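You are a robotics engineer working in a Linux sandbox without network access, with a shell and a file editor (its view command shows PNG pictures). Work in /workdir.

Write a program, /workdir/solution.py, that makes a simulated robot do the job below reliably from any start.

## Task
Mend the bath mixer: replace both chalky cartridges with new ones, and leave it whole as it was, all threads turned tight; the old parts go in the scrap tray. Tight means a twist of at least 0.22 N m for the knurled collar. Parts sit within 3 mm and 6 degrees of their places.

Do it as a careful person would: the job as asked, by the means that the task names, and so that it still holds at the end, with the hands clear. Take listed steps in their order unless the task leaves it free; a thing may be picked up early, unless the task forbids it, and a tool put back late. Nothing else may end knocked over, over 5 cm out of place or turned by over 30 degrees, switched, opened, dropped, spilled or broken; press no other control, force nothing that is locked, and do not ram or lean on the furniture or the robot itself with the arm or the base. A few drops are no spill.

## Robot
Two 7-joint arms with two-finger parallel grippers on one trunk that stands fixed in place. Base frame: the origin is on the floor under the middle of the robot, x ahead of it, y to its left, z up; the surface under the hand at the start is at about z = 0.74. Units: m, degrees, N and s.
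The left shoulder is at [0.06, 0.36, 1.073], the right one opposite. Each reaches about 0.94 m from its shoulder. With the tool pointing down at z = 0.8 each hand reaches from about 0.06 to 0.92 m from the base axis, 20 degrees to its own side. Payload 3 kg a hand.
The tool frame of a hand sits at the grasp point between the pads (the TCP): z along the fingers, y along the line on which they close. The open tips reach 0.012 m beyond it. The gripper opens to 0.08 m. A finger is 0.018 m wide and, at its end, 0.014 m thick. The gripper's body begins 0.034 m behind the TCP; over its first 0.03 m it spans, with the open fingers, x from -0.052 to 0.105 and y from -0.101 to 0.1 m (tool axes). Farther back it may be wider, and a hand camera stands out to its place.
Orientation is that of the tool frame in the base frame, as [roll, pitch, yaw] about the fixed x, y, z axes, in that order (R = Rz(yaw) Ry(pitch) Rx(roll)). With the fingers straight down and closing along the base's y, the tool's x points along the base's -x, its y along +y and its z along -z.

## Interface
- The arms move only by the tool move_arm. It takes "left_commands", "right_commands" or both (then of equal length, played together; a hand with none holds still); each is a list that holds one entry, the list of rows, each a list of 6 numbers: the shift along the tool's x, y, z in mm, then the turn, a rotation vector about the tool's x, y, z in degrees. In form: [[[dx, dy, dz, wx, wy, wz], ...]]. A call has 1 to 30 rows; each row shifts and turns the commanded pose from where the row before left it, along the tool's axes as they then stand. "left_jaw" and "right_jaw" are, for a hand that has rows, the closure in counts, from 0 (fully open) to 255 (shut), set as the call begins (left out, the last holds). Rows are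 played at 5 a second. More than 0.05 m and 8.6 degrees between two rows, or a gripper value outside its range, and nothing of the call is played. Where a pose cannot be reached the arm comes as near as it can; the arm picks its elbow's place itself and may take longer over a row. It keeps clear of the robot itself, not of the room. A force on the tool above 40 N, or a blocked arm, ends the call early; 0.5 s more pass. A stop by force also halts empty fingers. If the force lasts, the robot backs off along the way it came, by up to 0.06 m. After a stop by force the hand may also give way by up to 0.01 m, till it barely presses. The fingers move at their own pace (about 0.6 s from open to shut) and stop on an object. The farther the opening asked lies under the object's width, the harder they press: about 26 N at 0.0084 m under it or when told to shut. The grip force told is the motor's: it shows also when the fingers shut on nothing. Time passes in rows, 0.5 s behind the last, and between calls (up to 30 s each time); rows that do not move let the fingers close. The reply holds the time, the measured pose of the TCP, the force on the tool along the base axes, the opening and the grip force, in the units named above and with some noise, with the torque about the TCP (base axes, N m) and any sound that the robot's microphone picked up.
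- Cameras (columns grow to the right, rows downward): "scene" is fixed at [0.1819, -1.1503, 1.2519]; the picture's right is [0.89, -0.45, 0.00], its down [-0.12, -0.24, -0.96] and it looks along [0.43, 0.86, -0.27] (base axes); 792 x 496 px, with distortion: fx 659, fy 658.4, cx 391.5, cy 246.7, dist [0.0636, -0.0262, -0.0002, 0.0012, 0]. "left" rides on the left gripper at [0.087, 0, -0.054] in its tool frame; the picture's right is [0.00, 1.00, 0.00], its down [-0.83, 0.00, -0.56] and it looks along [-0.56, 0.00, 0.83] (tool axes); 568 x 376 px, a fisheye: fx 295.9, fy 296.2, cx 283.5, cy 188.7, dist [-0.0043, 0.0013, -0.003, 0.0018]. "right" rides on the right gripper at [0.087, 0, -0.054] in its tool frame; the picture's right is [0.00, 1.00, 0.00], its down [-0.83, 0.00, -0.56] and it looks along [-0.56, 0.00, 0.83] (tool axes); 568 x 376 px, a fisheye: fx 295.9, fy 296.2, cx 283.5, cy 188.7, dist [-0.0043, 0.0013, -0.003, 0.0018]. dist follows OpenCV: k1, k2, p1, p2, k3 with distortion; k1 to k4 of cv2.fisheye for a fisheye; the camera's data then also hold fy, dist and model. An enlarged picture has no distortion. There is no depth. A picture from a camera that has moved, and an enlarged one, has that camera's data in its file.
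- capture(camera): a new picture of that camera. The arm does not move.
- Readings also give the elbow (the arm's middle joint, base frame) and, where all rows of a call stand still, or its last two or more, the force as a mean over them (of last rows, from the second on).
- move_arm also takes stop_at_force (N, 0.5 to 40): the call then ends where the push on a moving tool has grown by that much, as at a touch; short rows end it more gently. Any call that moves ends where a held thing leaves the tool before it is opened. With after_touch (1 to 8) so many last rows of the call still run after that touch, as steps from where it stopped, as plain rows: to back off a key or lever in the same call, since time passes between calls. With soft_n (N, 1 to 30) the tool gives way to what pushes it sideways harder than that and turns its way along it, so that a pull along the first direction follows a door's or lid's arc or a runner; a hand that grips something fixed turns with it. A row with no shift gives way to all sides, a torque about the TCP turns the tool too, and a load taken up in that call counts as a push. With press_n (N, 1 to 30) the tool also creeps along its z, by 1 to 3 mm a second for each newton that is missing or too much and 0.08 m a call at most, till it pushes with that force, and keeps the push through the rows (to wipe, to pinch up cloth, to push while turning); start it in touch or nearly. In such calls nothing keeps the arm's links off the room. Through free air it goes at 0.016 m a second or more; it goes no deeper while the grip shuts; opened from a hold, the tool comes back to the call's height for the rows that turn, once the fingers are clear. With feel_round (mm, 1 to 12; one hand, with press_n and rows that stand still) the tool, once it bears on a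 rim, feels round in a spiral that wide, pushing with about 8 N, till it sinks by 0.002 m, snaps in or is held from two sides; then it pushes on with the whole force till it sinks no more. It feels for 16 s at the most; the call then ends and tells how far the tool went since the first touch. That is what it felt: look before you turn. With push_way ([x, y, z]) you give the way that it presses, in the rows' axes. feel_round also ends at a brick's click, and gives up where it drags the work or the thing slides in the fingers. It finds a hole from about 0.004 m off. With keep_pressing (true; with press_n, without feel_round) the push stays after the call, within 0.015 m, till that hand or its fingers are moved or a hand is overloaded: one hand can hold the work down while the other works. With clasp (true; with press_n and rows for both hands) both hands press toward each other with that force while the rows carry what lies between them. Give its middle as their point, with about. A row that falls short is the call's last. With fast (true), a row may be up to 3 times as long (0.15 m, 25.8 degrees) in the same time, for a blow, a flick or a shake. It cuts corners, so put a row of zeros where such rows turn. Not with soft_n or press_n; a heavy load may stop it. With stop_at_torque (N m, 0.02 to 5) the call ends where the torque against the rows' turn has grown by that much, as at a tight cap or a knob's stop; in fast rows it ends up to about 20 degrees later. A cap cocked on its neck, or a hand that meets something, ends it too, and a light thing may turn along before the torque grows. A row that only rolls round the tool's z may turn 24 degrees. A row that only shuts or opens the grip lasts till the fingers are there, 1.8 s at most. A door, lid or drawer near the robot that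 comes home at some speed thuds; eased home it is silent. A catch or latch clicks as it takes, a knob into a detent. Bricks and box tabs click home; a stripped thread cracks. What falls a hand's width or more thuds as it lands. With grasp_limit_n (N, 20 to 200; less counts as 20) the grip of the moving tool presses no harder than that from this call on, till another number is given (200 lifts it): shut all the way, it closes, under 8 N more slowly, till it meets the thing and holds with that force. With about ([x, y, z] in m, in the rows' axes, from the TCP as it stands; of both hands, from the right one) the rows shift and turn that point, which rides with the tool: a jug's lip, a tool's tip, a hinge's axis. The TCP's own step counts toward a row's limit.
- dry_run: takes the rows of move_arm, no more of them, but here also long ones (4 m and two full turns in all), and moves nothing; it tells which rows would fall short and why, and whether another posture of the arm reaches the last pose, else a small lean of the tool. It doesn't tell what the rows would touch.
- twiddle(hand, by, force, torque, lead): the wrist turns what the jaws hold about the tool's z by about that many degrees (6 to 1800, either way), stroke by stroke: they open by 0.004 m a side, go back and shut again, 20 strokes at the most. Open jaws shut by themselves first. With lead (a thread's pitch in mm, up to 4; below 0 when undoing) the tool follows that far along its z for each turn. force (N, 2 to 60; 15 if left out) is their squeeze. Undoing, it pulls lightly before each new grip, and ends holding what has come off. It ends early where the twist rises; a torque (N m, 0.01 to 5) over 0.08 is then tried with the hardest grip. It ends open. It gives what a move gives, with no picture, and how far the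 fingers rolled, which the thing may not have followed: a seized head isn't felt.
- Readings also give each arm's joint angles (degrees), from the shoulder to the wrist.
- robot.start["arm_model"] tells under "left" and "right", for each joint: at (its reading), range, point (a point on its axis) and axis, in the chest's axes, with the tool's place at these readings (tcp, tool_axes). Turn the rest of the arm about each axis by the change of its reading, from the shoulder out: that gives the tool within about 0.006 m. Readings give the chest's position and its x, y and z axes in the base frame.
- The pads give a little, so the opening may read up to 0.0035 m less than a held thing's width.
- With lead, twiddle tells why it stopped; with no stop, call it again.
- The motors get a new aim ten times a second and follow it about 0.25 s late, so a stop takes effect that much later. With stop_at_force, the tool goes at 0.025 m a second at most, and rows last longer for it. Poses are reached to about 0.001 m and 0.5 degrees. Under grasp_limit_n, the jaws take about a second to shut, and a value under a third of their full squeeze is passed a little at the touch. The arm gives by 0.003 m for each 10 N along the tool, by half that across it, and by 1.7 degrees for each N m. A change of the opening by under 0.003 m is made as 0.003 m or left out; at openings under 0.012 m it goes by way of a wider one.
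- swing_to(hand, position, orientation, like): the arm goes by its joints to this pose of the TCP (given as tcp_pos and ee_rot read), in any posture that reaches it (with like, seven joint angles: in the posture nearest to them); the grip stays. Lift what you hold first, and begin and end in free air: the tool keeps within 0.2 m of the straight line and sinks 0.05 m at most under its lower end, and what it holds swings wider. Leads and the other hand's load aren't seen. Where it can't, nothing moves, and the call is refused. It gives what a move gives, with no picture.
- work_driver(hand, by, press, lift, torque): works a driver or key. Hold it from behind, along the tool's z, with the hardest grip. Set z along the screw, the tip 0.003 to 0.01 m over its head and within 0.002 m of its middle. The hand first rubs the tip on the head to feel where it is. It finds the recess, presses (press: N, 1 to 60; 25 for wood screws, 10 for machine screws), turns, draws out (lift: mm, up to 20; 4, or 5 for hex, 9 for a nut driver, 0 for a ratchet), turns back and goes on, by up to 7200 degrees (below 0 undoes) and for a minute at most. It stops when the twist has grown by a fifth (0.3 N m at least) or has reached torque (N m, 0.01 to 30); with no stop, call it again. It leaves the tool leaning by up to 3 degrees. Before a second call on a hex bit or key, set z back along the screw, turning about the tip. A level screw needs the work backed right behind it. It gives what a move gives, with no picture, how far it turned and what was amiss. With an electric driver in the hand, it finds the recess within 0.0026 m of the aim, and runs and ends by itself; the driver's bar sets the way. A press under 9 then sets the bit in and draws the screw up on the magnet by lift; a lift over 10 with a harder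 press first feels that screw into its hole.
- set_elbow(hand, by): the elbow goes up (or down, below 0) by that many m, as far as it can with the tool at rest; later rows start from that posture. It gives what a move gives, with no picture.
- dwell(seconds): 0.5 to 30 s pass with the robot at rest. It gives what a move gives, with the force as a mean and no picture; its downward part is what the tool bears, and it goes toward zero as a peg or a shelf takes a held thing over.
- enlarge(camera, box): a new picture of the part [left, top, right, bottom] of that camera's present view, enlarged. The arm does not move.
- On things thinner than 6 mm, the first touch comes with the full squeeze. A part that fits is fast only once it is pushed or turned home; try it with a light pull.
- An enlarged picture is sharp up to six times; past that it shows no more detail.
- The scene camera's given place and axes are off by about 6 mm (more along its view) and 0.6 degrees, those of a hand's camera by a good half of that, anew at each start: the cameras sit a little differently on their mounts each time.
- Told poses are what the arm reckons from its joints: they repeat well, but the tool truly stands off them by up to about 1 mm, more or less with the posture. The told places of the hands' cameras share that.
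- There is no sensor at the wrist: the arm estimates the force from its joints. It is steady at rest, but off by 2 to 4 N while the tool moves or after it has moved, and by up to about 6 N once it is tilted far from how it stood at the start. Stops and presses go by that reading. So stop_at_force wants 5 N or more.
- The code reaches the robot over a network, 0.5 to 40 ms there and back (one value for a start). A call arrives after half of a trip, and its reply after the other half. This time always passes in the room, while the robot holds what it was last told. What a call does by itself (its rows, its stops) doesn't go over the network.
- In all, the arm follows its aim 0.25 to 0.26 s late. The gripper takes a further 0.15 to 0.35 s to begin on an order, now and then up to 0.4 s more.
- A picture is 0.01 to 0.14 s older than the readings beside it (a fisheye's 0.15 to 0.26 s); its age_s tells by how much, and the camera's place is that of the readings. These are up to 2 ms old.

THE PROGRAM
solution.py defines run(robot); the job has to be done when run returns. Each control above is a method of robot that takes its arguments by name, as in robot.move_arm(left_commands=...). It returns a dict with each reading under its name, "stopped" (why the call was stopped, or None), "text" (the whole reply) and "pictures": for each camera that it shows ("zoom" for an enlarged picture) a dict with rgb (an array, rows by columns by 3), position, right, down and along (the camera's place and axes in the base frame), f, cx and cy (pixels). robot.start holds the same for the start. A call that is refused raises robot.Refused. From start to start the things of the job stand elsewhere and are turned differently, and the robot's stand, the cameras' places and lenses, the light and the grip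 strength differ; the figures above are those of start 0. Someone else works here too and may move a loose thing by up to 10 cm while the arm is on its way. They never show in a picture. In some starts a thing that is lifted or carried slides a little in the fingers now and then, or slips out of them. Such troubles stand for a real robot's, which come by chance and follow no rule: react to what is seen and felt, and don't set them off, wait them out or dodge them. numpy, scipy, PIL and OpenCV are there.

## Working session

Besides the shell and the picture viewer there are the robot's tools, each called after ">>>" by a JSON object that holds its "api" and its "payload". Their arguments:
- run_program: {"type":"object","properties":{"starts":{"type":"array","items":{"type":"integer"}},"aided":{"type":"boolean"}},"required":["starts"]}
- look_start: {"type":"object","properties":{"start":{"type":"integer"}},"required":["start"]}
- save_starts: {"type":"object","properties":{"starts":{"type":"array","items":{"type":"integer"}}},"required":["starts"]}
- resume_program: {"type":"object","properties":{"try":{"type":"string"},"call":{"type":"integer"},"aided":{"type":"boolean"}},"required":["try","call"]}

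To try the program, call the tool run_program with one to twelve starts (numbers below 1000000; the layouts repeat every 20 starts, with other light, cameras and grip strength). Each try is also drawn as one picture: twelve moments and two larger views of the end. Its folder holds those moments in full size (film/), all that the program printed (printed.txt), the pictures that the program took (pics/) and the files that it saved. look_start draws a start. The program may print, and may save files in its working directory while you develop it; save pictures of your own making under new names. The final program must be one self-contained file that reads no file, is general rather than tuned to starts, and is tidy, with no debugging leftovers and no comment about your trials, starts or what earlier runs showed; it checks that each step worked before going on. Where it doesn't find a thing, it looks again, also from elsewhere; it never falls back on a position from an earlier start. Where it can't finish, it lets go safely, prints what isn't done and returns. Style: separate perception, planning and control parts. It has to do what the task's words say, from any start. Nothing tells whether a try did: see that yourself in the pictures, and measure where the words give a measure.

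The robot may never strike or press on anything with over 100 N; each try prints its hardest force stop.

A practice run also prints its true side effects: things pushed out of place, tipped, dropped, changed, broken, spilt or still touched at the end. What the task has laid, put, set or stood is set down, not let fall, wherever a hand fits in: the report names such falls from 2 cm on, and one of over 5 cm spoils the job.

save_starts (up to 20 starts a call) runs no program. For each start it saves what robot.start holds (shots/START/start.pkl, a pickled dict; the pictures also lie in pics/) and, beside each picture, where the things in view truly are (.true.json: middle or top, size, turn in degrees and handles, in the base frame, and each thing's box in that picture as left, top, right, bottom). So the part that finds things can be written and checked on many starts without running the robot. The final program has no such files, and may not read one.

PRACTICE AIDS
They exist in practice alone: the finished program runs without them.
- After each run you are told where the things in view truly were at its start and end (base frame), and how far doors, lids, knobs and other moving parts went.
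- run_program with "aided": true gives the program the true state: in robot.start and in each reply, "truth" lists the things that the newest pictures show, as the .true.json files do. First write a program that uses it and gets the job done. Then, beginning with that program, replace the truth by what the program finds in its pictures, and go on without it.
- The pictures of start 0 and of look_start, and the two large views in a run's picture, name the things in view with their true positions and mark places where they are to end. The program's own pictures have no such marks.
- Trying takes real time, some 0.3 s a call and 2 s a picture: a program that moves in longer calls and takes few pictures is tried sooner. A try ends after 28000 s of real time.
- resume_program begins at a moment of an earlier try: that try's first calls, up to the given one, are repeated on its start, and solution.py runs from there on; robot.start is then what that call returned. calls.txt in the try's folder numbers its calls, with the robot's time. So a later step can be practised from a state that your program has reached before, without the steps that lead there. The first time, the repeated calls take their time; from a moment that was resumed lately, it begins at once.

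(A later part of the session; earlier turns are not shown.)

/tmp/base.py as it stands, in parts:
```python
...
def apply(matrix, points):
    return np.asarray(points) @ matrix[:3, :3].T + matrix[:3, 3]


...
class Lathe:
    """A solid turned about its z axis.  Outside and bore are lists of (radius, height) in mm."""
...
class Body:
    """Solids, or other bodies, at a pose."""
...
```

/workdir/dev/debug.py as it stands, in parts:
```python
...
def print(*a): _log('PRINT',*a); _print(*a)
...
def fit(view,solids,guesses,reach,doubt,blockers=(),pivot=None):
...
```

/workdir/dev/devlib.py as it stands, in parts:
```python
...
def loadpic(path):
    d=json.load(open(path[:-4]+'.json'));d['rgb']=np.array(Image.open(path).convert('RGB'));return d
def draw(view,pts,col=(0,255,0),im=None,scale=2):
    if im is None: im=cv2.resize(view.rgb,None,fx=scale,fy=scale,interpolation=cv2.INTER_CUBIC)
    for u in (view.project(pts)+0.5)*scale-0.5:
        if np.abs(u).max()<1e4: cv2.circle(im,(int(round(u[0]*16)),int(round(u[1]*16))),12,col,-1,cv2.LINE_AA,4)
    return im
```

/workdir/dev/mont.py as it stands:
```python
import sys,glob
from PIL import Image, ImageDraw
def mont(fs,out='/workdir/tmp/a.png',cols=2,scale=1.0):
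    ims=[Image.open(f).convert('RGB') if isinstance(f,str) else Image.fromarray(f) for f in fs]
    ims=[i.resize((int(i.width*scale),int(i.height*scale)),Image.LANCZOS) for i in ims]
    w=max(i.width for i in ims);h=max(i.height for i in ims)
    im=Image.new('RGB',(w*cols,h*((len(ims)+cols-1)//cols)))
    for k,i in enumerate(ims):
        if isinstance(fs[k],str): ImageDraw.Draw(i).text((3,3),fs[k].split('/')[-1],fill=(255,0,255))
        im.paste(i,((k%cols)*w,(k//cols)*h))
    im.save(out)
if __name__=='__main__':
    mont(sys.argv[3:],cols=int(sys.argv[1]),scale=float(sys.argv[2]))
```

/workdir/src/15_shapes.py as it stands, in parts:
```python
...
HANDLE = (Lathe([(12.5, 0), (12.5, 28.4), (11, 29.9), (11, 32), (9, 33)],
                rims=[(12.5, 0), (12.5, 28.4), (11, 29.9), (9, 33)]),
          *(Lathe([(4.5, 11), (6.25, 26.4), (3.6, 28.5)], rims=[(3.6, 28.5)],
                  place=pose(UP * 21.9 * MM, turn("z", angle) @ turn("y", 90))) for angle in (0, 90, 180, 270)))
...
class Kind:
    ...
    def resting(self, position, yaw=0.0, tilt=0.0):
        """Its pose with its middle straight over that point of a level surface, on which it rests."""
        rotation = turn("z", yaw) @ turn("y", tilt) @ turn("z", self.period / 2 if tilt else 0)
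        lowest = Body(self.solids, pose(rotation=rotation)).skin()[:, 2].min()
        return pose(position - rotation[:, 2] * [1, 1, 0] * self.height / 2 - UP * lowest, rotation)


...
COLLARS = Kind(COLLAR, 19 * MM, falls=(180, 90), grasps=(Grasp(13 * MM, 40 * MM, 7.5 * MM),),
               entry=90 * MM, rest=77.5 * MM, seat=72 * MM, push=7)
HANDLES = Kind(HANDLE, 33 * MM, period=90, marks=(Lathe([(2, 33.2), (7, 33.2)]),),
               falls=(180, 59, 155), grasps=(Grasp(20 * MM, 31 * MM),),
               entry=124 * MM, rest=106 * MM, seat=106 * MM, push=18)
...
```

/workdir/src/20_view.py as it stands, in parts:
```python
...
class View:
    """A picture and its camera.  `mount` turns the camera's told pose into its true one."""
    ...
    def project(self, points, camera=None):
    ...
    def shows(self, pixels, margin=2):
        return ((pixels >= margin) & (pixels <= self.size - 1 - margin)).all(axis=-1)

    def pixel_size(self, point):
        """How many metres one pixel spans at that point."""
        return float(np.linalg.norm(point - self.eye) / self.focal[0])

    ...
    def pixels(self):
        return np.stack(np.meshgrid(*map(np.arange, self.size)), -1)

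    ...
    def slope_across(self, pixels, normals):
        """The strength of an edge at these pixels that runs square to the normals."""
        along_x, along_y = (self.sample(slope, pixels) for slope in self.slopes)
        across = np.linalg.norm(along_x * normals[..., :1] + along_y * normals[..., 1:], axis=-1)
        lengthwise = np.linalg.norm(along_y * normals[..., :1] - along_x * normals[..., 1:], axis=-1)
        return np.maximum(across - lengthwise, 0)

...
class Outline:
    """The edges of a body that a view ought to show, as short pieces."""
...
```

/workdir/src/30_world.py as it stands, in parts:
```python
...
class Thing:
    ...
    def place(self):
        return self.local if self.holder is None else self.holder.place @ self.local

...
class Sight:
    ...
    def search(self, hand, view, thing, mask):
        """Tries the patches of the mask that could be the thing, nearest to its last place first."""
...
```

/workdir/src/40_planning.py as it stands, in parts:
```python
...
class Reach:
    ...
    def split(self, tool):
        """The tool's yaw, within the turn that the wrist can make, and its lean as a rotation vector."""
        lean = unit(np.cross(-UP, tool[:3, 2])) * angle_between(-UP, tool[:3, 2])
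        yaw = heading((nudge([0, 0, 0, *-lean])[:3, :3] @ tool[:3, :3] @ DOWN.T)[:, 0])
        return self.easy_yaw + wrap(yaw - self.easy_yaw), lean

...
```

View /workdir/tmp/a.png

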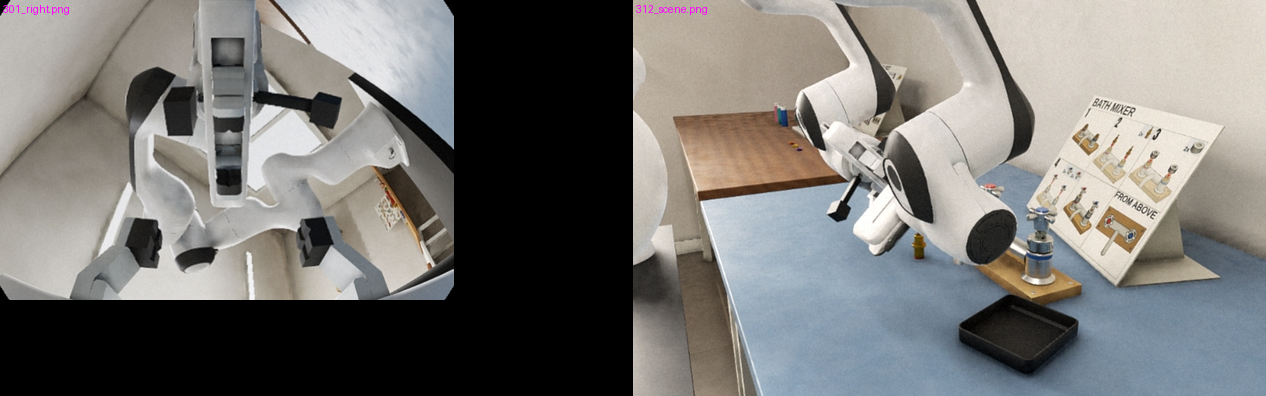

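```bash
cd /workdir && cat > dev/stats.py <<'EOF'
import sys,re,glob,collections,numpy as np
d=collections.defaultdict(list); e=collections.defaultdict(list)
for pat in sys.argv[1:]:
  for f in glob.glob(f'runs/{pat}*/log.txt'):
    for l in open(f):
        m=re.search(r'fit(\d+) (\w+) (.*?) ?sup ([\d.]+).*err (\[.*?\])?',l)
        if m:
            k=(m[2],m[3].split()[-1] if m[3] else ''); d[k].append((float(m[4]),f.split('/')[1]+':'+m[1]))
            if m[5] and float(m[4])>=.45: e[k].append([float(x) for x in m[5][1:-1].split()])
for k in sorted(d):
    v=np.array([x[0] for x in d[k]]); E=np.array(e[k]).reshape(-1,3)
    print(k,len(v),np.percentile(v,[0,5,25,50,100]).round(2), 'xy95',np.percentile(np.hypot(E[:,0],E[:,1]),95).round(1) if len(E) else '', [x[1][4:]+f'={x[0]}' for x in sorted(d[k])[:3]])
EOF
python3 dev/stats.py 021; python3 dev/mont.py 3 0.8 runs/021_start7/fit052.jpg runs/021_start17/fit045.jpg runs/021_start11/fit145.jpg runs/021_start8/fit098.jpg runs/021_start9/fit158.jpg runs/021_start11/fit138.jpg
```

```text
('check', 'cartridge') 36 [0.68 0.73 0.77 0.78 0.83] xy95 1.2 ['start10:93=0.68', 'start10:86=0.71', 'start6:90=0.74']
('check', 'collar') 33 [0.42 0.43 0.72 0.74 0.78] xy95 1.1 ['start11:124=0.42', 'start11:138=0.42', 'start11:131=0.43']
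('check', 'handle') 23 [0.56 0.56 0.6  0.61 0.66] xy95 1.1 ['start6:157=0.56', 'start6:46=0.56', 'start10:164=0.57']
('check', 'tray') 16 [0.6  0.72 0.79 0.84 0.96] xy95 1.6 ['start6:80=0.6', 'start10:83=0.76', 'start6:87=0.77']
('check_grip', 'cartridge') 99 [0.25 0.64 0.71 0.74 0.82] xy95 1.2 ['start17:80=0.25', 'start11:109=0.37', 'start11:108=0.4']
('check_grip', 'collar') 89 [0.17 0.39 0.7  0.74 0.81] xy95 1.4 ['start0:115=0.17', 'start11:61=0.31', 'start11:62=0.33']
('check_grip', 'handle') 72 [0.42 0.61 0.64 0.67 0.73] xy95 1.3 ['start9:160=0.42', 'start9:159=0.44', 'start6:158=0.59']
('check_on_tap', 'cartridge') 30 [0.7  0.71 0.74 0.76 0.84] xy95 1.2 ['start6:85=0.7', 'start10:81=0.71', 'start10:88=0.71']
('check_on_tap', 'collar') 176 [0.7  0.73 0.76 0.79 0.86] xy95 1.2 ['start0:122=0.7', 'start10:175=0.7', 'start0:184=0.71']
('check_on_tap', 'handle') 127 [0.45 0.62 0.66 0.68 0.73] xy95 1.2 ['start10:38=0.45', 'start10:37=0.6', 'start10:163=0.61']
('find_leaflet', '') 12 [0.26 0.47 0.69 0.72 0.81] xy95  ['start2:2=0.26', 'start1:2=0.65', 'start4:2=0.66']
('find_mixer', '') 12 [0.59 0.59 0.6  0.62 0.65] xy95  ['start10:1=0.59', 'start1:1=0.59', 'start0:1=0.6']
('fit_tap', 'tap') 538 [0.37 0.58 0.68 0.74 0.83] xy95  ['start0:121=0.37', 'start7:125=0.5', 'start0:61=0.51']
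('recognise', 'block') 14 [0.71 0.72 0.84 0.88 0.94] xy95 6.2 ['start10:4=0.71', 'start4:4=0.73', 'start5:4=0.82']
('recognise', 'cartridge') 40 [0.16 0.19 0.29 0.71 0.81] xy95 7.3 ['start8:97=0.16', 'start11:127=0.19', 'start11:129=0.19']
('recognise', 'collar') 8 [0.45 0.45 0.47 0.56 0.74] xy95 1.6 ['start11:137=0.45', 'start11:144=0.45', 'start11:130=0.48']
('recognise', 'handle') 4 [0.33 0.33 0.33 0.43 0.55] xy95 0.5 ['start17:44=0.33', 'start7:51=0.33', 'start7:52=0.52']
('recognise', 'tray') 17 [0.53 0.55 0.62 0.64 0.83] xy95 7.8 ['start6:3=0.53', 'start10:3=0.56', 'start11:132=0.59']
```

View /workdir/tmp/a.png

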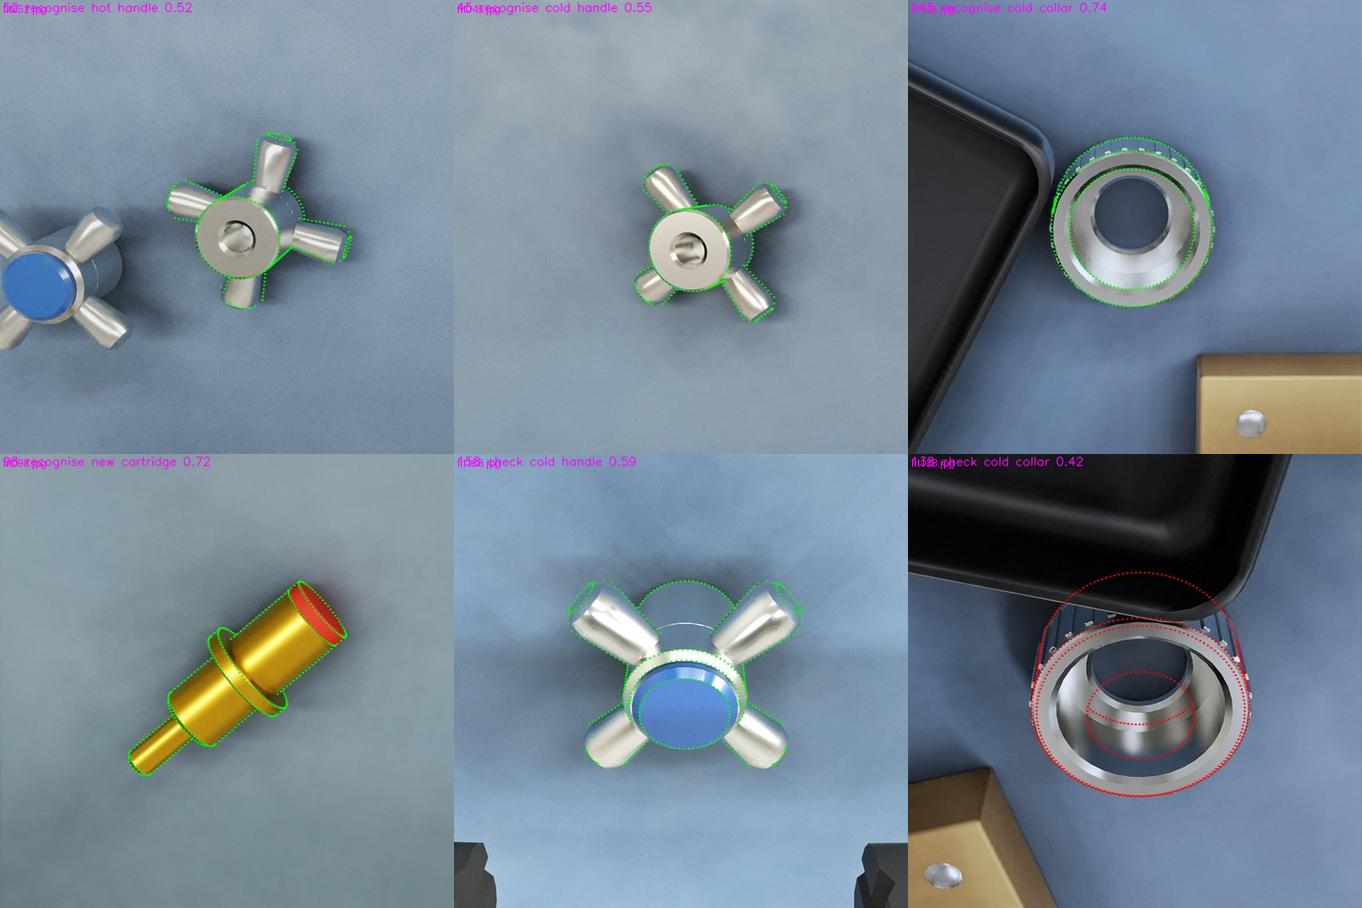

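```bash
cd /workdir && cat dev/devlib.py; ls runs/021_start11/pics | grep "^54[0-9]\|^55[67]" | tr '\n' ' '; ls runs/021_start7/pics | grep "^12[89]" | tr '\n' ' '; cat runs/021_start11/pics/547*json | head -c 600
```

```text
import sys,glob,pickle,json,os
sys.path.insert(0,'/workdir/dev')
from mont import mont
from PIL import Image
for _f in sorted(glob.glob('/workdir/src/*.py')):
    exec(compile(open(_f).read(),_f,'exec'),globals())
def loadpic(path):
    d=json.load(open(path[:-4]+'.json'));d['rgb']=np.array(Image.open(path).convert('RGB'));return d
def draw(view,pts,col=(0,255,0),im=None,scale=2):
    if im is None: im=cv2.resize(view.rgb,None,fx=scale,fy=scale,interpolation=cv2.INTER_CUBIC)
    for u in (view.project(pts)+0.5)*scale-0.5:
        if np.abs(u).max()<1e4: cv2.circle(im,(int(round(u[0]*16)),int(round(u[1]*16))),12,col,-1,cv2.LINE_AA,4)
    return im
128_zoom.json 128_zoom.png cat: 'runs/021_start11/pics/547*json': No such file or directory
```

```bash
cd /workdir && ls runs/021_start11/pics | tr '\n' ' ' | cut -c1-1500; echo; ls runs/021_start17/pics | grep "^10" | tr '\n' ' '
```

```text
000_left.json 000_left.png 000_right.json 000_right.png 000_scene.json 000_scene.png 007_left.json 007_left.png 008_zoom.json 008_zoom.png 009_zoom.json 009_zoom.png 010_zoom.json 010_zoom.png 011_zoom.json 011_zoom.png 012_zoom.json 012_zoom.png 017_zoom.json 017_zoom.png 022_zoom.json 022_zoom.png 027_zoom.json 027_zoom.png 028_zoom.json 028_zoom.png 033_zoom.json 033_zoom.png 034_zoom.json 034_zoom.png 039_zoom.json 039_zoom.png 040_zoom.json 040_zoom.png 045_zoom.json 045_zoom.png 046_zoom.json 046_zoom.png 051_zoom.json 051_zoom.png 052_zoom.json 052_zoom.png 060_zoom.json 060_zoom.png 065_zoom.json 065_zoom.png 070_zoom.json 070_zoom.png 071_zoom.json 071_zoom.png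 077_zoom.json 077_zoom.png 078_zoom.json 078_zoom.png 084_zoom.json 084_zoom.png 085_zoom.json 085_zoom.png 090_zoom.json 090_zoom.png 091_zoom.json 091_zoom.png 096_zoom.json 096_zoom.png 097_zoom.json 097_zoom.png 103_zoom.json 103_zoom.png 114_zoom.json 114_zoom.png 120_right.json 120_right.png 122_zoom.json 122_zoom.png 129_zoom.json 129_zoom.png 134_zoom.json 134_zoom.png 140_zoom.json 140_zoom.png 147_zoom.json 147_zoom.png 153_left.json 153_left.png 155_zoom.json 155_zoom.png 162_zoom.json 162_zoom.png 167_zoom.json 167_zoom.png 172_zoom.json 172_zoom.png 184_zoom.json 184_zoom.png 194_zoom.json 194_zoom.png 201_zoom.json 201_zoom.png 210_zoom.json 210_zoom.png 215_left.json 215_left.png 217_zoom.json 217_zoom.png 223_zoom.json 223_zoom.png 228_zoom.json 228_zoom.png 234_zoom.json 234_zoom.png 244_zoom.

104_zoom.json 104_zoom.png 
```

```bash
cd /workdir && ls runs/021_start11/pics | grep "^5.*png" | tr '\n' ' '; cat > /tmp/m1.py <<'EOF'
import sys; sys.path.insert(0,'/workdir/dev')
from devlib import *
import glob
def scan(v,place,h,rs):
    out=[]
    for r in rs:
        o=Outline(v,Body((Lathe([(0.1,h),(0.1,h+.01)],rims=[(r,h)]),),place),spacing=3)
        out.append(np.mean(v.slope_across(o.pixels[:,None],o.normals[:,None])))
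    out=np.array(out); pk=[(round(rs[i],2),round(out[i],1)) for i in range(1,len(rs)-1) if out[i]>out[i-1] and out[i]>=out[i+1] and out[i]>2]
    return [(float(a),float(b)) for a,b in pk]
fs=sorted(glob.glob('/workdir/runs/021_start11/pics/5*_zoom.png'))
ims=[]
for f in fs:
    v=View(loadpic(f))
    g=COLLARS.resting(np.array([0.591,-0.122,0.74]),0,180)
    if not v.shows(v.project(g[:3,3]),50) or v.pixel_size(g[:3,3])>0.00022: continue
    M=(Lathe([(19.1,0),(20.1,1),(20.1,18),(19.1,19)],[(16.75,0),(15.5,1.25),(15.5,16),(10.4,16),(9.4,17),(9.4,19)],rims=[(19.1,0),(20.1,1),(16.75,0),(15.5,1.25),(20.1,18),(9.4,19),(10.4,16),(9.4,17)]),)
    s=fit(v,M,[g],(6,6,0),(3,3,3,.4,.4,4)); print(f,s.support,s.place[:3,3])
    for h in (0,1,1.25,16,17,19): print(h,scan(v,s.place,h,np.arange(8,21.5,0.05)))
    ims.append(draw(v,apply(s.place,Outline(v,Body(M,s.place)).local),scale=1))
for f,p,y in (('021_start7/pics/128',(0.4645,0.181,.74),164),('021_start17/pics/104',(0.4217,-0.2333,.74),-145)):
    v=View(loadpic('/workdir/runs/'+f+'_zoom.png'))
    s=fit(v,HANDLE,[HANDLES.resting(np.array(p),a,180) for a in range(0,90,8)],(6,6,0),(3,3,3,.4,.4,4)); print(f,s.support)
    for h in (0,1): print(h,scan(v,s.place,h,np.arange(2,14,0.05)))
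mont(ims,cols=3,scale=0.8)
EOF
python3 /tmp/m1.py
```

```text
502_left.png 504_zoom.png 514_zoom.png 519_zoom.png 523_zoom.png 555_zoom.png 562_right.png 564_zoom.png 569_right.png 570_zoom.png 571_zoom.png 572_zoom.png 573_zoom.png 577_right.png 579_zoom.png 584_right.png 585_zoom.png 586_zoom.png 587_zoom.png 588_zoom.png 593_right.png 595_zoom.png /workdir/runs/021_start11/pics/564_zoom.png 0.6119335623322522 [ 0.58901509 -0.1239813   0.7575492 ]
0 [(8.5, 2.4), (8.9, 3.3), (9.05, 3.4), (9.95, 2.3), (10.3, 2.6), (10.5, 2.8), (10.65, 2.8), (10.85, 2.8), (13.35, 2.0), (14.55, 20.0), (15.95, 19.0), (16.7, 32.1), (19.4, 32.1), (20.1, 17.2), (20.9, 5.0), (21.4, 4.2)]
1 [(9.2, 2.7), (9.55, 2.3), (10.5, 3.6), (10.6, 3.7), (11.1, 3.0), (13.9, 2.2), (15.5, 48.1), (16.45, 17.1), (17.2, 4.6), (18.9, 10.1), (19.25, 6.2), (19.85, 29.1), (20.85, 6.0)]
1.25 [(9.2, 2.4), (9.55, 2.2), (10.15, 3.0), (10.3, 3.3), (10.65, 3.9), (13.9, 2.1), (15.5, 61.2), (16.4, 14.8), (17.55, 4.1), (18.75, 9.7), (19.85, 22.7), (20.8, 7.6)]
16 [(8.75, 22.8), (9.8, 3.1), (10.65, 22.4), (11.5, 6.4), (12.0, 5.6), (12.15, 5.4), (12.5, 4.2), (12.75, 3.7), (12.95, 4.1), (13.05, 3.8), (13.25, 3.7), (13.45, 3.0), (13.55, 2.9), (13.65, 2.9), (13.9, 3.3), (14.0, 3.3), (14.1, 3.2), (14.3, 3.4), (14.65, 3.3), (15.35, 7.6), (16.0, 2.5), (16.25, 2.8), (16.35, 2.8), (16.6, 2.4), (17.15, 2.1), (17.35, 2.2), (17.55, 2.4), (17.8, 2.8), (18.05, 3.0), (18.2, 3.0), (18.4, 3.2), (18.95, 4.1), (19.55, 4.2), (20.45, 5.0), (20.65, 5.0)]
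17 [(8.3, 9.3), (9.4, 25.2), (10.85, 21.4), (11.95, 4.1), (12.35, 3.4), (12.65, 3.6), (12.85, 3.2), (13.05, 3.1), (13.15, 3.0), (13.35, 2.9), (13.65, 3.3), (13.8, 3.5), (14.05, 3.1), (14.25, 3.0), (15.35, 2.1), (15.95, 7.3), (17.4, 2.3), (17.5, 2.3), (17.8, 2.7), (18.2, 3.0), (18.35, 3.0), (18.95, 3.6), (19.45, 4.1), (19.55, 4.2), (19.75, 3.3), (20.1, 4.4), (20.35, 4.7), (21.05, 2.8), (21.35, 2.5)]
19 [(8.65, 2.2), (9.55, 21.0), (10.55, 26.2), (12.3, 9.8), (13.25, 2.7), (13.75, 2.7), (14.05, 2.2), (17.25, 4.6), (18.3, 2.1), (18.5, 2.3), (19.0, 3.0), (19.55, 3.4), (19.7, 3.8), (19.95, 3.6), (20.15, 3.5), (20.35, 3.4), (20.45, 3.4), (20.65, 3.3), (21.15, 2.1)]
/workdir/runs/021_start11/pics/571_zoom.png 0.6056643411290175 [ 0.5881171  -0.11960073  0.7605859 ]
0 [(8.1, 3.6), (8.7, 2.9), (8.95, 2.9), (9.2, 2.5), (9.9, 3.2), (10.0, 3.2), (10.15, 3.2), (10.25, 3.2), (10.4, 3.3), (10.5, 3.3), (10.7, 3.3), (10.8, 3.4), (10.95, 3.5), (11.1, 3.4), (12.35, 2.4), (13.2, 4.9), (13.8, 3.9), (15.65, 18.6), (16.7, 24.9), (19.35, 38.6), (19.95, 15.1), (20.8, 5.0)]
1 [(8.2, 4.0), (8.65, 3.3), (8.75, 3.3), (8.9, 3.4), (9.2, 3.1), (9.7, 3.3), (10.05, 3.2), (10.25, 3.2), (10.6, 2.9), (11.1, 3.9), (11.35, 3.4), (13.0, 5.4), (13.55, 4.2), (15.45, 30.3), (16.65, 22.7), (19.4, 35.8), (19.8, 21.1), (20.4, 7.7)]
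1.25 [(8.25, 4.2), (8.9, 3.5), (9.2, 3.2), (9.7, 3.5), (9.95, 3.2), (10.05, 3.2), (10.2, 3.3), (10.6, 3.0), (10.7, 3.0), (11.1, 3.9), (12.95, 5.5), (13.5, 4.3), (15.45, 32.4), (16.6, 20.9), (19.4, 32.4), (20.5, 8.6)]
16 [(9.55, 19.6), (10.6, 30.0), (12.75, 8.8), (13.7, 11.9), (15.35, 6.2), (16.5, 3.8), (17.15, 4.7), (17.3, 4.9), (18.0, 8.5), (18.55, 8.6), (19.05, 6.6), (19.95, 10.1), (20.4, 8.6), (21.05, 5.6)]
17 [(9.55, 26.5), (10.65, 27.6), (12.55, 8.4), (13.45, 11.8), (15.55, 5.6), (16.2, 4.5), (16.95, 4.3), (17.1, 4.3), (17.85, 7.4), (18.45, 8.2), (19.15, 6.4), (19.25, 6.5), (20.0, 12.8), (21.05, 5.8)]
19 [(9.55, 26.1), (11.15, 16.7), (12.15, 8.0), (13.1, 11.1), (14.9, 3.6), (16.0, 7.0), (16.95, 3.9), (17.1, 4.0), (17.55, 6.3), (18.4, 6.6), (19.05, 6.0), (19.2, 6.0), (20.0, 9.3), (20.45, 9.9), (21.15, 5.4)]
/workdir/runs/021_start11/pics/572_zoom.png 0.6039970653591757 [ 0.58795997 -0.11966212  0.76112771]
0 [(8.3, 3.4), (8.95, 2.7), (9.3, 2.4), (9.4, 2.4), (9.5, 2.5), (10.1, 3.3), (10.45, 3.0), (10.55, 3.1), (10.75, 3.4), (10.85, 3.4), (11.1, 3.3), (12.45, 2.5), (13.2, 5.0), (13.75, 3.9), (15.6, 18.1), (16.65, 25.3), (19.3, 39.0), (19.9, 15.0), (20.8, 5.0)]
1 [(8.15, 3.9), (8.7, 3.3), (8.85, 3.3), (9.2, 3.1), (9.9, 3.6), (10.05, 3.4), (10.15, 3.2), (10.35, 3.1), (11.1, 3.8), (13.0, 5.4), (13.55, 4.2), (15.4, 30.1), (16.6, 22.8), (19.35, 35.7), (19.75, 21.2)]
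1.25 [(8.15, 4.1), (8.75, 3.5), (8.85, 3.5), (9.05, 3.4), (9.2, 3.3), (9.85, 3.6), (10.15, 3.2), (10.25, 3.2), (11.15, 3.8), (11.85, 2.4), (12.95, 5.5), (13.5, 4.3), (15.45, 32.2), (16.6, 20.9), (19.35, 32.2), (19.75, 24.0)]
16 [(9.55, 20.3), (10.55, 30.5), (12.7, 8.8), (13.65, 11.9), (14.9, 4.5), (15.35, 6.0), (16.45, 3.9), (18.0, 8.4), (18.5, 8.8), (19.95, 10.8), (21.05, 5.2), (21.15, 5.3), (21.4, 4.7)]
17 [(9.5, 26.9), (10.65, 26.4), (12.5, 8.3), (13.4, 11.9), (15.0, 3.9), (15.6, 5.5), (16.1, 4.6), (16.9, 4.3), (17.85, 7.4), (18.35, 8.1), (18.45, 8.1), (19.1, 6.4), (19.25, 6.3), (19.95, 13.1), (20.9, 5.7), (21.3, 4.7), (21.4, 4.6)]
19 [(9.55, 26.0), (11.15, 16.3), (11.95, 8.0), (12.05, 8.0), (13.05, 11.2), (15.95, 6.8), (16.9, 4.1), (17.5, 6.3), (18.35, 6.7), (19.05, 6.2), (19.75, 9.2), (19.9, 9.2), (20.45, 10.1), (20.55, 10.0), (21.15, 5.4)]
/workdir/runs/021_start11/pics/573_zoom.png 0.6308512594265417 [ 0.58803584 -0.11965048  0.76080433]
0 [(8.15, 3.6), (8.35, 3.4), (8.45, 3.4), (9.25, 3.0), (9.4, 3.0), (9.5, 3.0), (10.0, 2.7), (10.75, 3.7), (10.85, 3.7), (11.25, 3.0), (12.3, 2.7), (13.2, 5.0), (13.8, 4.2), (15.6, 20.2), (16.7, 26.4), (19.3, 39.7), (19.95, 14.9), (20.65, 5.0), (20.75, 5.1)]
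1 [(8.15, 4.1), (8.4, 3.8), (8.5, 3.8), (8.7, 3.6), (9.35, 3.4), (9.45, 3.4), (9.85, 3.0), (9.95, 2.9), (10.1, 2.9), (10.2, 2.9), (10.4, 2.9), (10.65, 3.1), (11.1, 3.9), (13.0, 5.7), (13.6, 4.5), (15.45, 32.2), (16.6, 23.9), (19.35, 36.2), (19.75, 21.6), (20.4, 8.1)]
1.25 [(8.35, 3.9), (8.5, 3.9), (8.7, 3.7), (9.35, 3.6), (9.45, 3.6), (9.7, 3.3), (9.85, 3.1), (9.95, 3.0), (10.1, 3.0), (10.2, 3.0), (10.4, 2.9), (10.65, 3.1), (11.15, 4.0), (11.8, 2.7), (12.95, 5.9), (15.45, 34.2), (16.55, 22.1), (19.35, 32.7), (20.4, 8.9)]
16 [(9.55, 19.3), (10.6, 30.6), (12.7, 9.5), (13.6, 13.0), (15.35, 7.0), (16.4, 4.0), (17.3, 5.2), (18.0, 8.4), (18.45, 9.2), (19.5, 9.6), (19.95, 10.6), (20.75, 6.7)]
17 [(9.5, 25.3), (10.65, 27.9), (12.55, 9.0), (13.4, 12.9), (15.05, 4.2), (15.6, 6.3), (16.15, 4.6), (17.1, 4.7), (17.8, 7.2), (18.45, 8.6), (18.95, 6.4), (19.15, 6.8), (19.25, 7.1), (20.0, 13.4), (21.05, 6.1)]
19 [(9.55, 25.6), (11.15, 17.8), (12.05, 8.6), (13.05, 12.1), (15.95, 7.0), (17.45, 6.4), (18.35, 6.7), (19.2, 6.7), (19.85, 9.5), (20.5, 10.2)]
/workdir/runs/021_start11/pics/579_zoom.png 0.6000357520409731 [ 0.58846008 -0.12404829  0.7575231 ]
0 [(8.65, 3.0), (8.85, 3.1), (9.7, 2.3), (10.05, 2.4), (10.45, 2.7), (10.75, 2.5), (11.1, 2.3), (14.5, 20.4), (15.9, 18.6), (16.65, 31.3), (19.35, 31.8), (20.0, 17.0), (20.65, 3.9), (20.8, 4.4), (20.9, 4.4), (21.2, 3.9), (21.3, 4.3)]
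1 [(8.9, 2.4), (9.05, 2.6), (9.2, 2.5), (9.35, 2.5), (9.45, 2.5), (10.45, 3.6), (11.1, 2.8), (11.25, 2.5), (13.55, 2.1), (13.75, 2.2), (13.9, 2.3), (15.45, 48.7), (16.4, 17.3), (17.3, 4.2), (18.85, 9.9), (19.15, 6.1), (19.8, 28.8), (20.8, 6.1), (21.4, 2.0)]
1.25 [(9.2, 2.3), (9.45, 2.2), (10.55, 3.8), (10.7, 3.7), (11.1, 3.0), (13.9, 2.2), (15.45, 61.7), (16.35, 15.2), (17.55, 4.0), (18.7, 9.6), (19.8, 22.4)]
16 [(8.8, 22.3), (9.7, 2.9), (10.6, 25.7), (11.3, 6.1), (11.8, 5.3), (11.95, 5.1), (12.5, 3.3), (12.85, 3.8), (13.15, 3.1), (13.85, 3.4), (14.0, 3.4), (14.15, 3.2), (14.6, 2.8), (14.7, 2.7), (15.4, 6.9), (16.15, 2.7), (17.15, 2.0), (17.75, 3.1), (18.0, 3.2), (18.3, 3.0), (18.55, 3.6), (18.65, 3.6), (19.1, 3.5), (19.35, 3.8), (19.45, 3.9), (19.8, 4.2), (20.2, 4.7), (20.4, 5.3), (20.8, 4.0), (21.4, 2.3)]
17 [(8.4, 9.9), (9.45, 24.1), (10.85, 19.4), (11.75, 3.6), (11.95, 3.2), (12.2, 3.3), (12.4, 3.2), (12.5, 3.4), (12.95, 2.7), (13.05, 2.5), (13.15, 2.8), (13.6, 3.5), (14.0, 2.8), (14.2, 2.5), (14.4, 2.4), (14.65, 2.2), (15.25, 2.2), (16.0, 6.3), (17.8, 2.9), (18.0, 3.0), (18.45, 2.9), (18.65, 3.4), (18.95, 3.1), (19.1, 3.3), (19.55, 3.6), (19.75, 3.7), (19.85, 3.7), (20.35, 4.9), (20.5, 4.4), (20.9, 2.8), (21.3, 2.5)]
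19 [(9.6, 18.4), (10.6, 23.9), (11.75, 3.6), (12.4, 10.0), (13.7, 2.2), (13.9, 2.4), (17.3, 4.3), (17.45, 4.4), (18.7, 2.9), (19.4, 3.3), (19.6, 3.3), (19.75, 3.7), (20.2, 3.3), (20.45, 3.1), (20.7, 3.2), (20.9, 2.8)]
/workdir/runs/021_start11/pics/586_zoom.png 0.6127834927102879 [ 0.58786677 -0.11953871  0.7603527 ]
0 [(8.6, 2.8), (8.7, 2.9), (9.45, 2.0), (9.9, 2.9), (10.05, 3.1), (10.15, 3.0), (10.25, 3.0), (10.5, 3.2), (10.6, 3.3), (10.75, 3.3), (11.3, 3.0), (12.35, 2.6), (12.45, 2.6), (13.25, 4.6), (13.8, 3.7), (15.65, 18.9), (16.7, 25.4), (19.35, 38.7), (19.95, 15.4), (20.65, 5.2), (20.8, 5.2)]
1 [(8.1, 4.0), (8.45, 3.4), (8.65, 3.2), (8.75, 3.1), (8.9, 3.0), (9.2, 2.6), (9.45, 2.6), (9.6, 2.6), (9.7, 2.8), (9.95, 3.1), (10.15, 3.1), (10.3, 3.0), (10.4, 3.0), (10.55, 3.1), (10.7, 3.1), (10.9, 3.3), (11.15, 3.4), (13.0, 5.0), (13.6, 4.1), (15.45, 30.4), (16.65, 22.5), (19.4, 35.2), (19.8, 21.0), (20.5, 7.8)]
1.25 [(8.05, 4.2), (8.65, 3.3), (8.9, 3.1), (9.2, 2.8), (9.35, 2.6), (9.45, 2.7), (9.6, 2.8), (9.7, 2.9), (10.0, 3.1), (10.15, 3.2), (10.3, 3.0), (10.4, 3.0), (10.55, 3.1), (10.7, 3.2), (10.8, 3.1), (10.9, 3.2), (11.2, 3.5), (13.0, 5.1), (13.55, 4.2), (15.45, 32.4), (16.6, 20.8), (19.4, 31.6), (20.5, 8.8)]
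16 [(9.6, 19.1), (10.6, 29.6), (12.75, 8.9), (13.65, 12.5), (15.3, 5.9), (16.15, 3.7), (16.3, 3.9), (17.45, 5.4), (18.0, 8.2), (18.2, 7.9), (18.5, 8.8), (19.5, 9.1), (19.95, 10.1), (21.05, 5.5)]
17 [(9.55, 26.0), (10.7, 26.8), (12.55, 8.5), (13.35, 12.3), (13.5, 12.4), (14.9, 4.5), (15.65, 4.7), (15.8, 4.7), (15.95, 4.5), (16.2, 4.7), (17.1, 4.9), (17.2, 4.8), (17.85, 7.2), (18.45, 8.3), (19.3, 6.6), (19.4, 6.7), (20.0, 12.9), (21.0, 5.8), (21.3, 4.6)]
19 [(9.55, 26.1), (11.15, 16.5), (12.0, 8.1), (13.05, 11.7), (14.8, 4.2), (15.95, 6.7), (16.45, 5.1), (16.6, 5.1), (17.5, 5.9), (18.4, 6.7), (19.2, 6.3), (19.95, 9.2), (20.45, 9.8), (20.6, 9.7), (21.15, 5.4)]
/workdir/runs/021_start11/pics/587_zoom.png 0.6157312704276178 [ 0.58786087 -0.1195365   0.76037919]
0 [(8.6, 3.0), (8.7, 3.0), (9.2, 2.0), (9.45, 2.1), (9.9, 3.0), (10.05, 3.1), (10.15, 3.1), (10.25, 3.0), (10.5, 3.2), (10.8, 3.4), (10.95, 3.3), (11.25, 3.2), (11.75, 2.5), (11.9, 2.3), (12.35, 2.7), (12.45, 2.7), (13.25, 4.7), (13.8, 3.8), (15.65, 19.2), (16.7, 26.0), (19.35, 39.3), (19.95, 15.9), (20.65, 5.3), (20.8, 5.2)]
1 [(8.1, 4.1), (8.45, 3.5), (8.65, 3.3), (8.75, 3.2), (8.9, 3.0), (9.2, 2.7), (9.45, 2.6), (9.6, 2.6), (9.95, 3.1), (10.05, 3.1), (10.15, 3.2), (10.3, 3.1), (10.4, 3.1), (10.55, 3.1), (11.05, 3.5), (11.15, 3.5), (11.25, 3.5), (13.05, 5.1), (13.6, 4.1), (15.45, 31.2), (16.65, 23.1), (19.4, 35.9), (19.8, 21.4), (20.5, 7.9)]
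1.25 [(8.05, 4.2), (8.3, 3.9), (8.65, 3.4), (9.2, 2.9), (9.35, 2.7), (9.45, 2.7), (9.7, 2.9), (9.95, 3.2), (10.15, 3.2), (10.3, 3.1), (10.4, 3.0), (10.6, 3.1), (11.2, 3.6), (13.0, 5.2), (13.55, 4.3), (15.45, 33.2), (16.6, 21.4), (19.4, 32.2), (20.5, 8.9)]
16 [(9.55, 19.2), (10.55, 29.6), (12.75, 9.1), (13.65, 12.7), (15.3, 6.1), (16.15, 3.7), (16.35, 3.9), (16.45, 3.9), (17.45, 5.6), (18.0, 8.4), (18.2, 8.0), (18.5, 9.1), (19.5, 9.4), (19.75, 9.3), (19.95, 10.2), (21.05, 5.7), (21.3, 4.9)]
17 [(9.55, 26.3), (10.7, 27.2), (12.55, 8.7), (13.5, 12.6), (14.9, 4.6), (15.65, 4.8), (15.8, 4.6), (15.95, 4.5), (16.2, 4.7), (17.05, 4.9), (17.2, 4.9), (17.85, 7.4), (18.45, 8.5), (19.4, 7.0), (20.0, 13.1)]
19 [(9.55, 26.4), (11.15, 16.6), (12.05, 8.2), (13.1, 11.9), (14.8, 4.3), (15.95, 6.8), (16.5, 5.1), (16.6, 5.1), (17.5, 6.1), (18.4, 6.8), (19.05, 6.3), (19.2, 6.5), (19.95, 9.4), (20.1, 9.3), (20.45, 10.2)]
/workdir/runs/021_start11/pics/588_zoom.png 0.6338575330191626 [ 0.58771434 -0.1195185   0.76116073]
0 [(8.1, 3.7), (8.25, 3.7), (8.55, 3.4), (8.8, 3.1), (9.6, 2.9), (9.7, 3.0), (9.85, 3.0), (10.15, 2.8), (10.25, 2.8), (10.8, 3.4), (11.4, 2.9), (11.5, 2.9), (13.2, 4.9), (13.7, 4.0), (15.6, 19.4), (16.65, 25.7), (19.3, 39.3), (19.95, 14.4), (20.8, 5.5)]
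1 [(8.45, 4.0), (9.4, 3.0), (9.7, 3.5), (9.85, 3.4), (10.25, 2.8), (10.5, 2.8), (11.2, 3.5), (12.0, 2.5), (13.0, 5.5), (15.45, 31.8), (16.6, 23.3), (19.35, 35.9)]
1.25 [(8.45, 4.2), (9.7, 3.6), (9.85, 3.5), (10.25, 2.9), (10.5, 2.8), (10.65, 2.9), (11.2, 3.6), (11.85, 2.7), (12.95, 5.5), (15.45, 33.8), (16.6, 21.6), (19.35, 32.7)]
16 [(9.55, 18.8), (10.6, 30.2), (12.65, 9.1), (13.65, 12.7), (15.3, 6.7), (16.35, 3.9), (16.45, 3.9), (17.35, 5.5), (17.95, 9.2), (18.45, 9.5), (19.5, 9.5), (19.95, 11.1)]
17 [(9.55, 25.9), (10.7, 27.4), (12.45, 8.5), (13.45, 12.4), (14.95, 4.4), (15.05, 4.4), (15.7, 5.9), (16.55, 3.4), (17.15, 4.9), (17.8, 8.0), (18.4, 8.7), (19.25, 7.1), (20.0, 13.5), (21.0, 5.8)]
19 [(9.55, 25.2), (11.15, 17.1), (12.05, 8.2), (13.05, 11.8), (15.95, 7.1), (16.45, 5.2), (16.95, 4.2), (17.5, 6.8), (17.85, 5.0), (18.2, 6.7), (18.35, 7.0), (19.2, 6.7), (19.9, 9.7), (20.45, 10.4), (20.55, 10.3)]
/workdir/runs/021_start11/pics/595_zoom.png 0.6054585466033484 [ 0.58884408 -0.12369147  0.75774729]
0 [(8.4, 2.2), (8.9, 3.0), (9.05, 3.0), (9.2, 3.0), (9.45, 2.7), (10.3, 2.4), (10.55, 2.6), (10.7, 2.7), (10.95, 2.7), (13.45, 2.1), (14.55, 19.9), (15.95, 19.1), (16.7, 31.5), (19.4, 31.5), (20.05, 16.9), (20.9, 4.6), (21.35, 4.2)]
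1 [(9.2, 2.6), (9.45, 2.2), (10.3, 3.2), (10.5, 3.3), (10.6, 3.3), (10.7, 3.3), (11.1, 3.0), (13.75, 2.1), (13.9, 2.2), (15.5, 48.8), (16.45, 16.9), (17.35, 4.6), (18.85, 9.8), (19.85, 28.7), (20.7, 5.6), (20.85, 6.2)]
1.25 [(9.2, 2.4), (10.3, 3.3), (10.65, 3.7), (10.75, 3.6), (10.95, 3.3), (11.1, 3.2), (13.75, 2.1), (13.9, 2.1), (15.5, 61.4), (16.4, 14.7), (17.55, 4.3), (18.75, 9.7), (19.85, 22.4), (20.75, 7.6)]
16 [(8.75, 22.0), (9.8, 2.7), (10.6, 23.9), (11.45, 6.2), (12.0, 5.5), (12.4, 4.2), (12.65, 3.6), (12.85, 3.9), (13.15, 3.5), (13.5, 2.7), (13.85, 3.2), (14.0, 3.3), (14.15, 3.3), (14.65, 2.9), (15.35, 7.0), (15.95, 2.2), (16.25, 2.8), (16.6, 2.0), (17.55, 2.7), (18.05, 3.3), (18.2, 3.2), (18.8, 3.9), (18.9, 3.9), (19.55, 4.0), (19.75, 3.7), (20.35, 4.8), (20.55, 5.2), (21.15, 2.9)]
17 [(8.35, 9.6), (9.4, 24.0), (10.85, 22.0), (11.85, 3.9), (12.0, 3.5), (12.25, 3.2), (12.35, 3.3), (12.55, 3.5), (13.0, 2.9), (13.7, 3.6), (14.05, 2.8), (14.25, 2.6), (14.4, 2.6), (15.95, 6.9), (17.4, 2.3), (17.55, 2.4), (17.8, 2.7), (17.9, 2.7), (18.05, 2.9), (18.2, 2.8), (18.35, 2.7), (18.85, 3.4), (19.55, 3.8), (19.85, 3.3), (20.1, 4.1), (20.35, 4.8), (20.9, 3.1), (21.05, 2.9), (21.3, 2.5), (21.4, 2.5)]
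19 [(9.5, 19.0), (10.55, 25.1), (11.35, 5.9), (12.35, 10.0), (13.15, 2.5), (13.35, 2.3), (13.65, 2.4), (13.9, 2.1), (17.3, 4.4), (18.55, 2.3), (18.9, 3.0), (19.05, 2.6), (19.5, 3.6), (19.9, 3.8), (20.0, 3.9), (20.35, 3.3), (20.65, 3.3)]
021_start7/pics/128 0.04955579083474598Traceback (most recent call last):
  File "/tmp/m1.py", line 24, in <module>
    for h in (0,1): print(h,scan(v,s.place,h,np.arange(2,14,0.05)))
                            ~~~~^^^^^^^^^^^^^^^^^^^^^^^^^^^^^^^^^^
  File "/tmp/m1.py", line 8, in scan
    out.append(np.mean(v.slope_across(o.pixels[:,None],o.normals[:,None])))
                       ~~~~~~~~~~~~~~^^^^^^^^^^^^^^^^^^^^^^^^^^^^^^^^^^^^
  File "/workdir/src/20_view.py", line 91, in slope_across
    along_x, along_y = (self.sample(slope, pixels) for slope in self.slopes)
    ^^^^^^^^^^^^^^^^
  File "/workdir/src/20_view.py", line 91, in <genexpr>
    along_x, along_y = (self.sample(slope, pixels) for slope in self.slopes)
                        ~~~~~~~~~~~^^^^^^^^^^^^^^^
  File "/workdir/src/20_view.py", line 55, in sample
    grid = np.asarray(pixels, np.float32).reshape(len(pixels), -1, 2)
ValueError: cannot reshape array of size 0 into shape (0,newaxis,2)
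```

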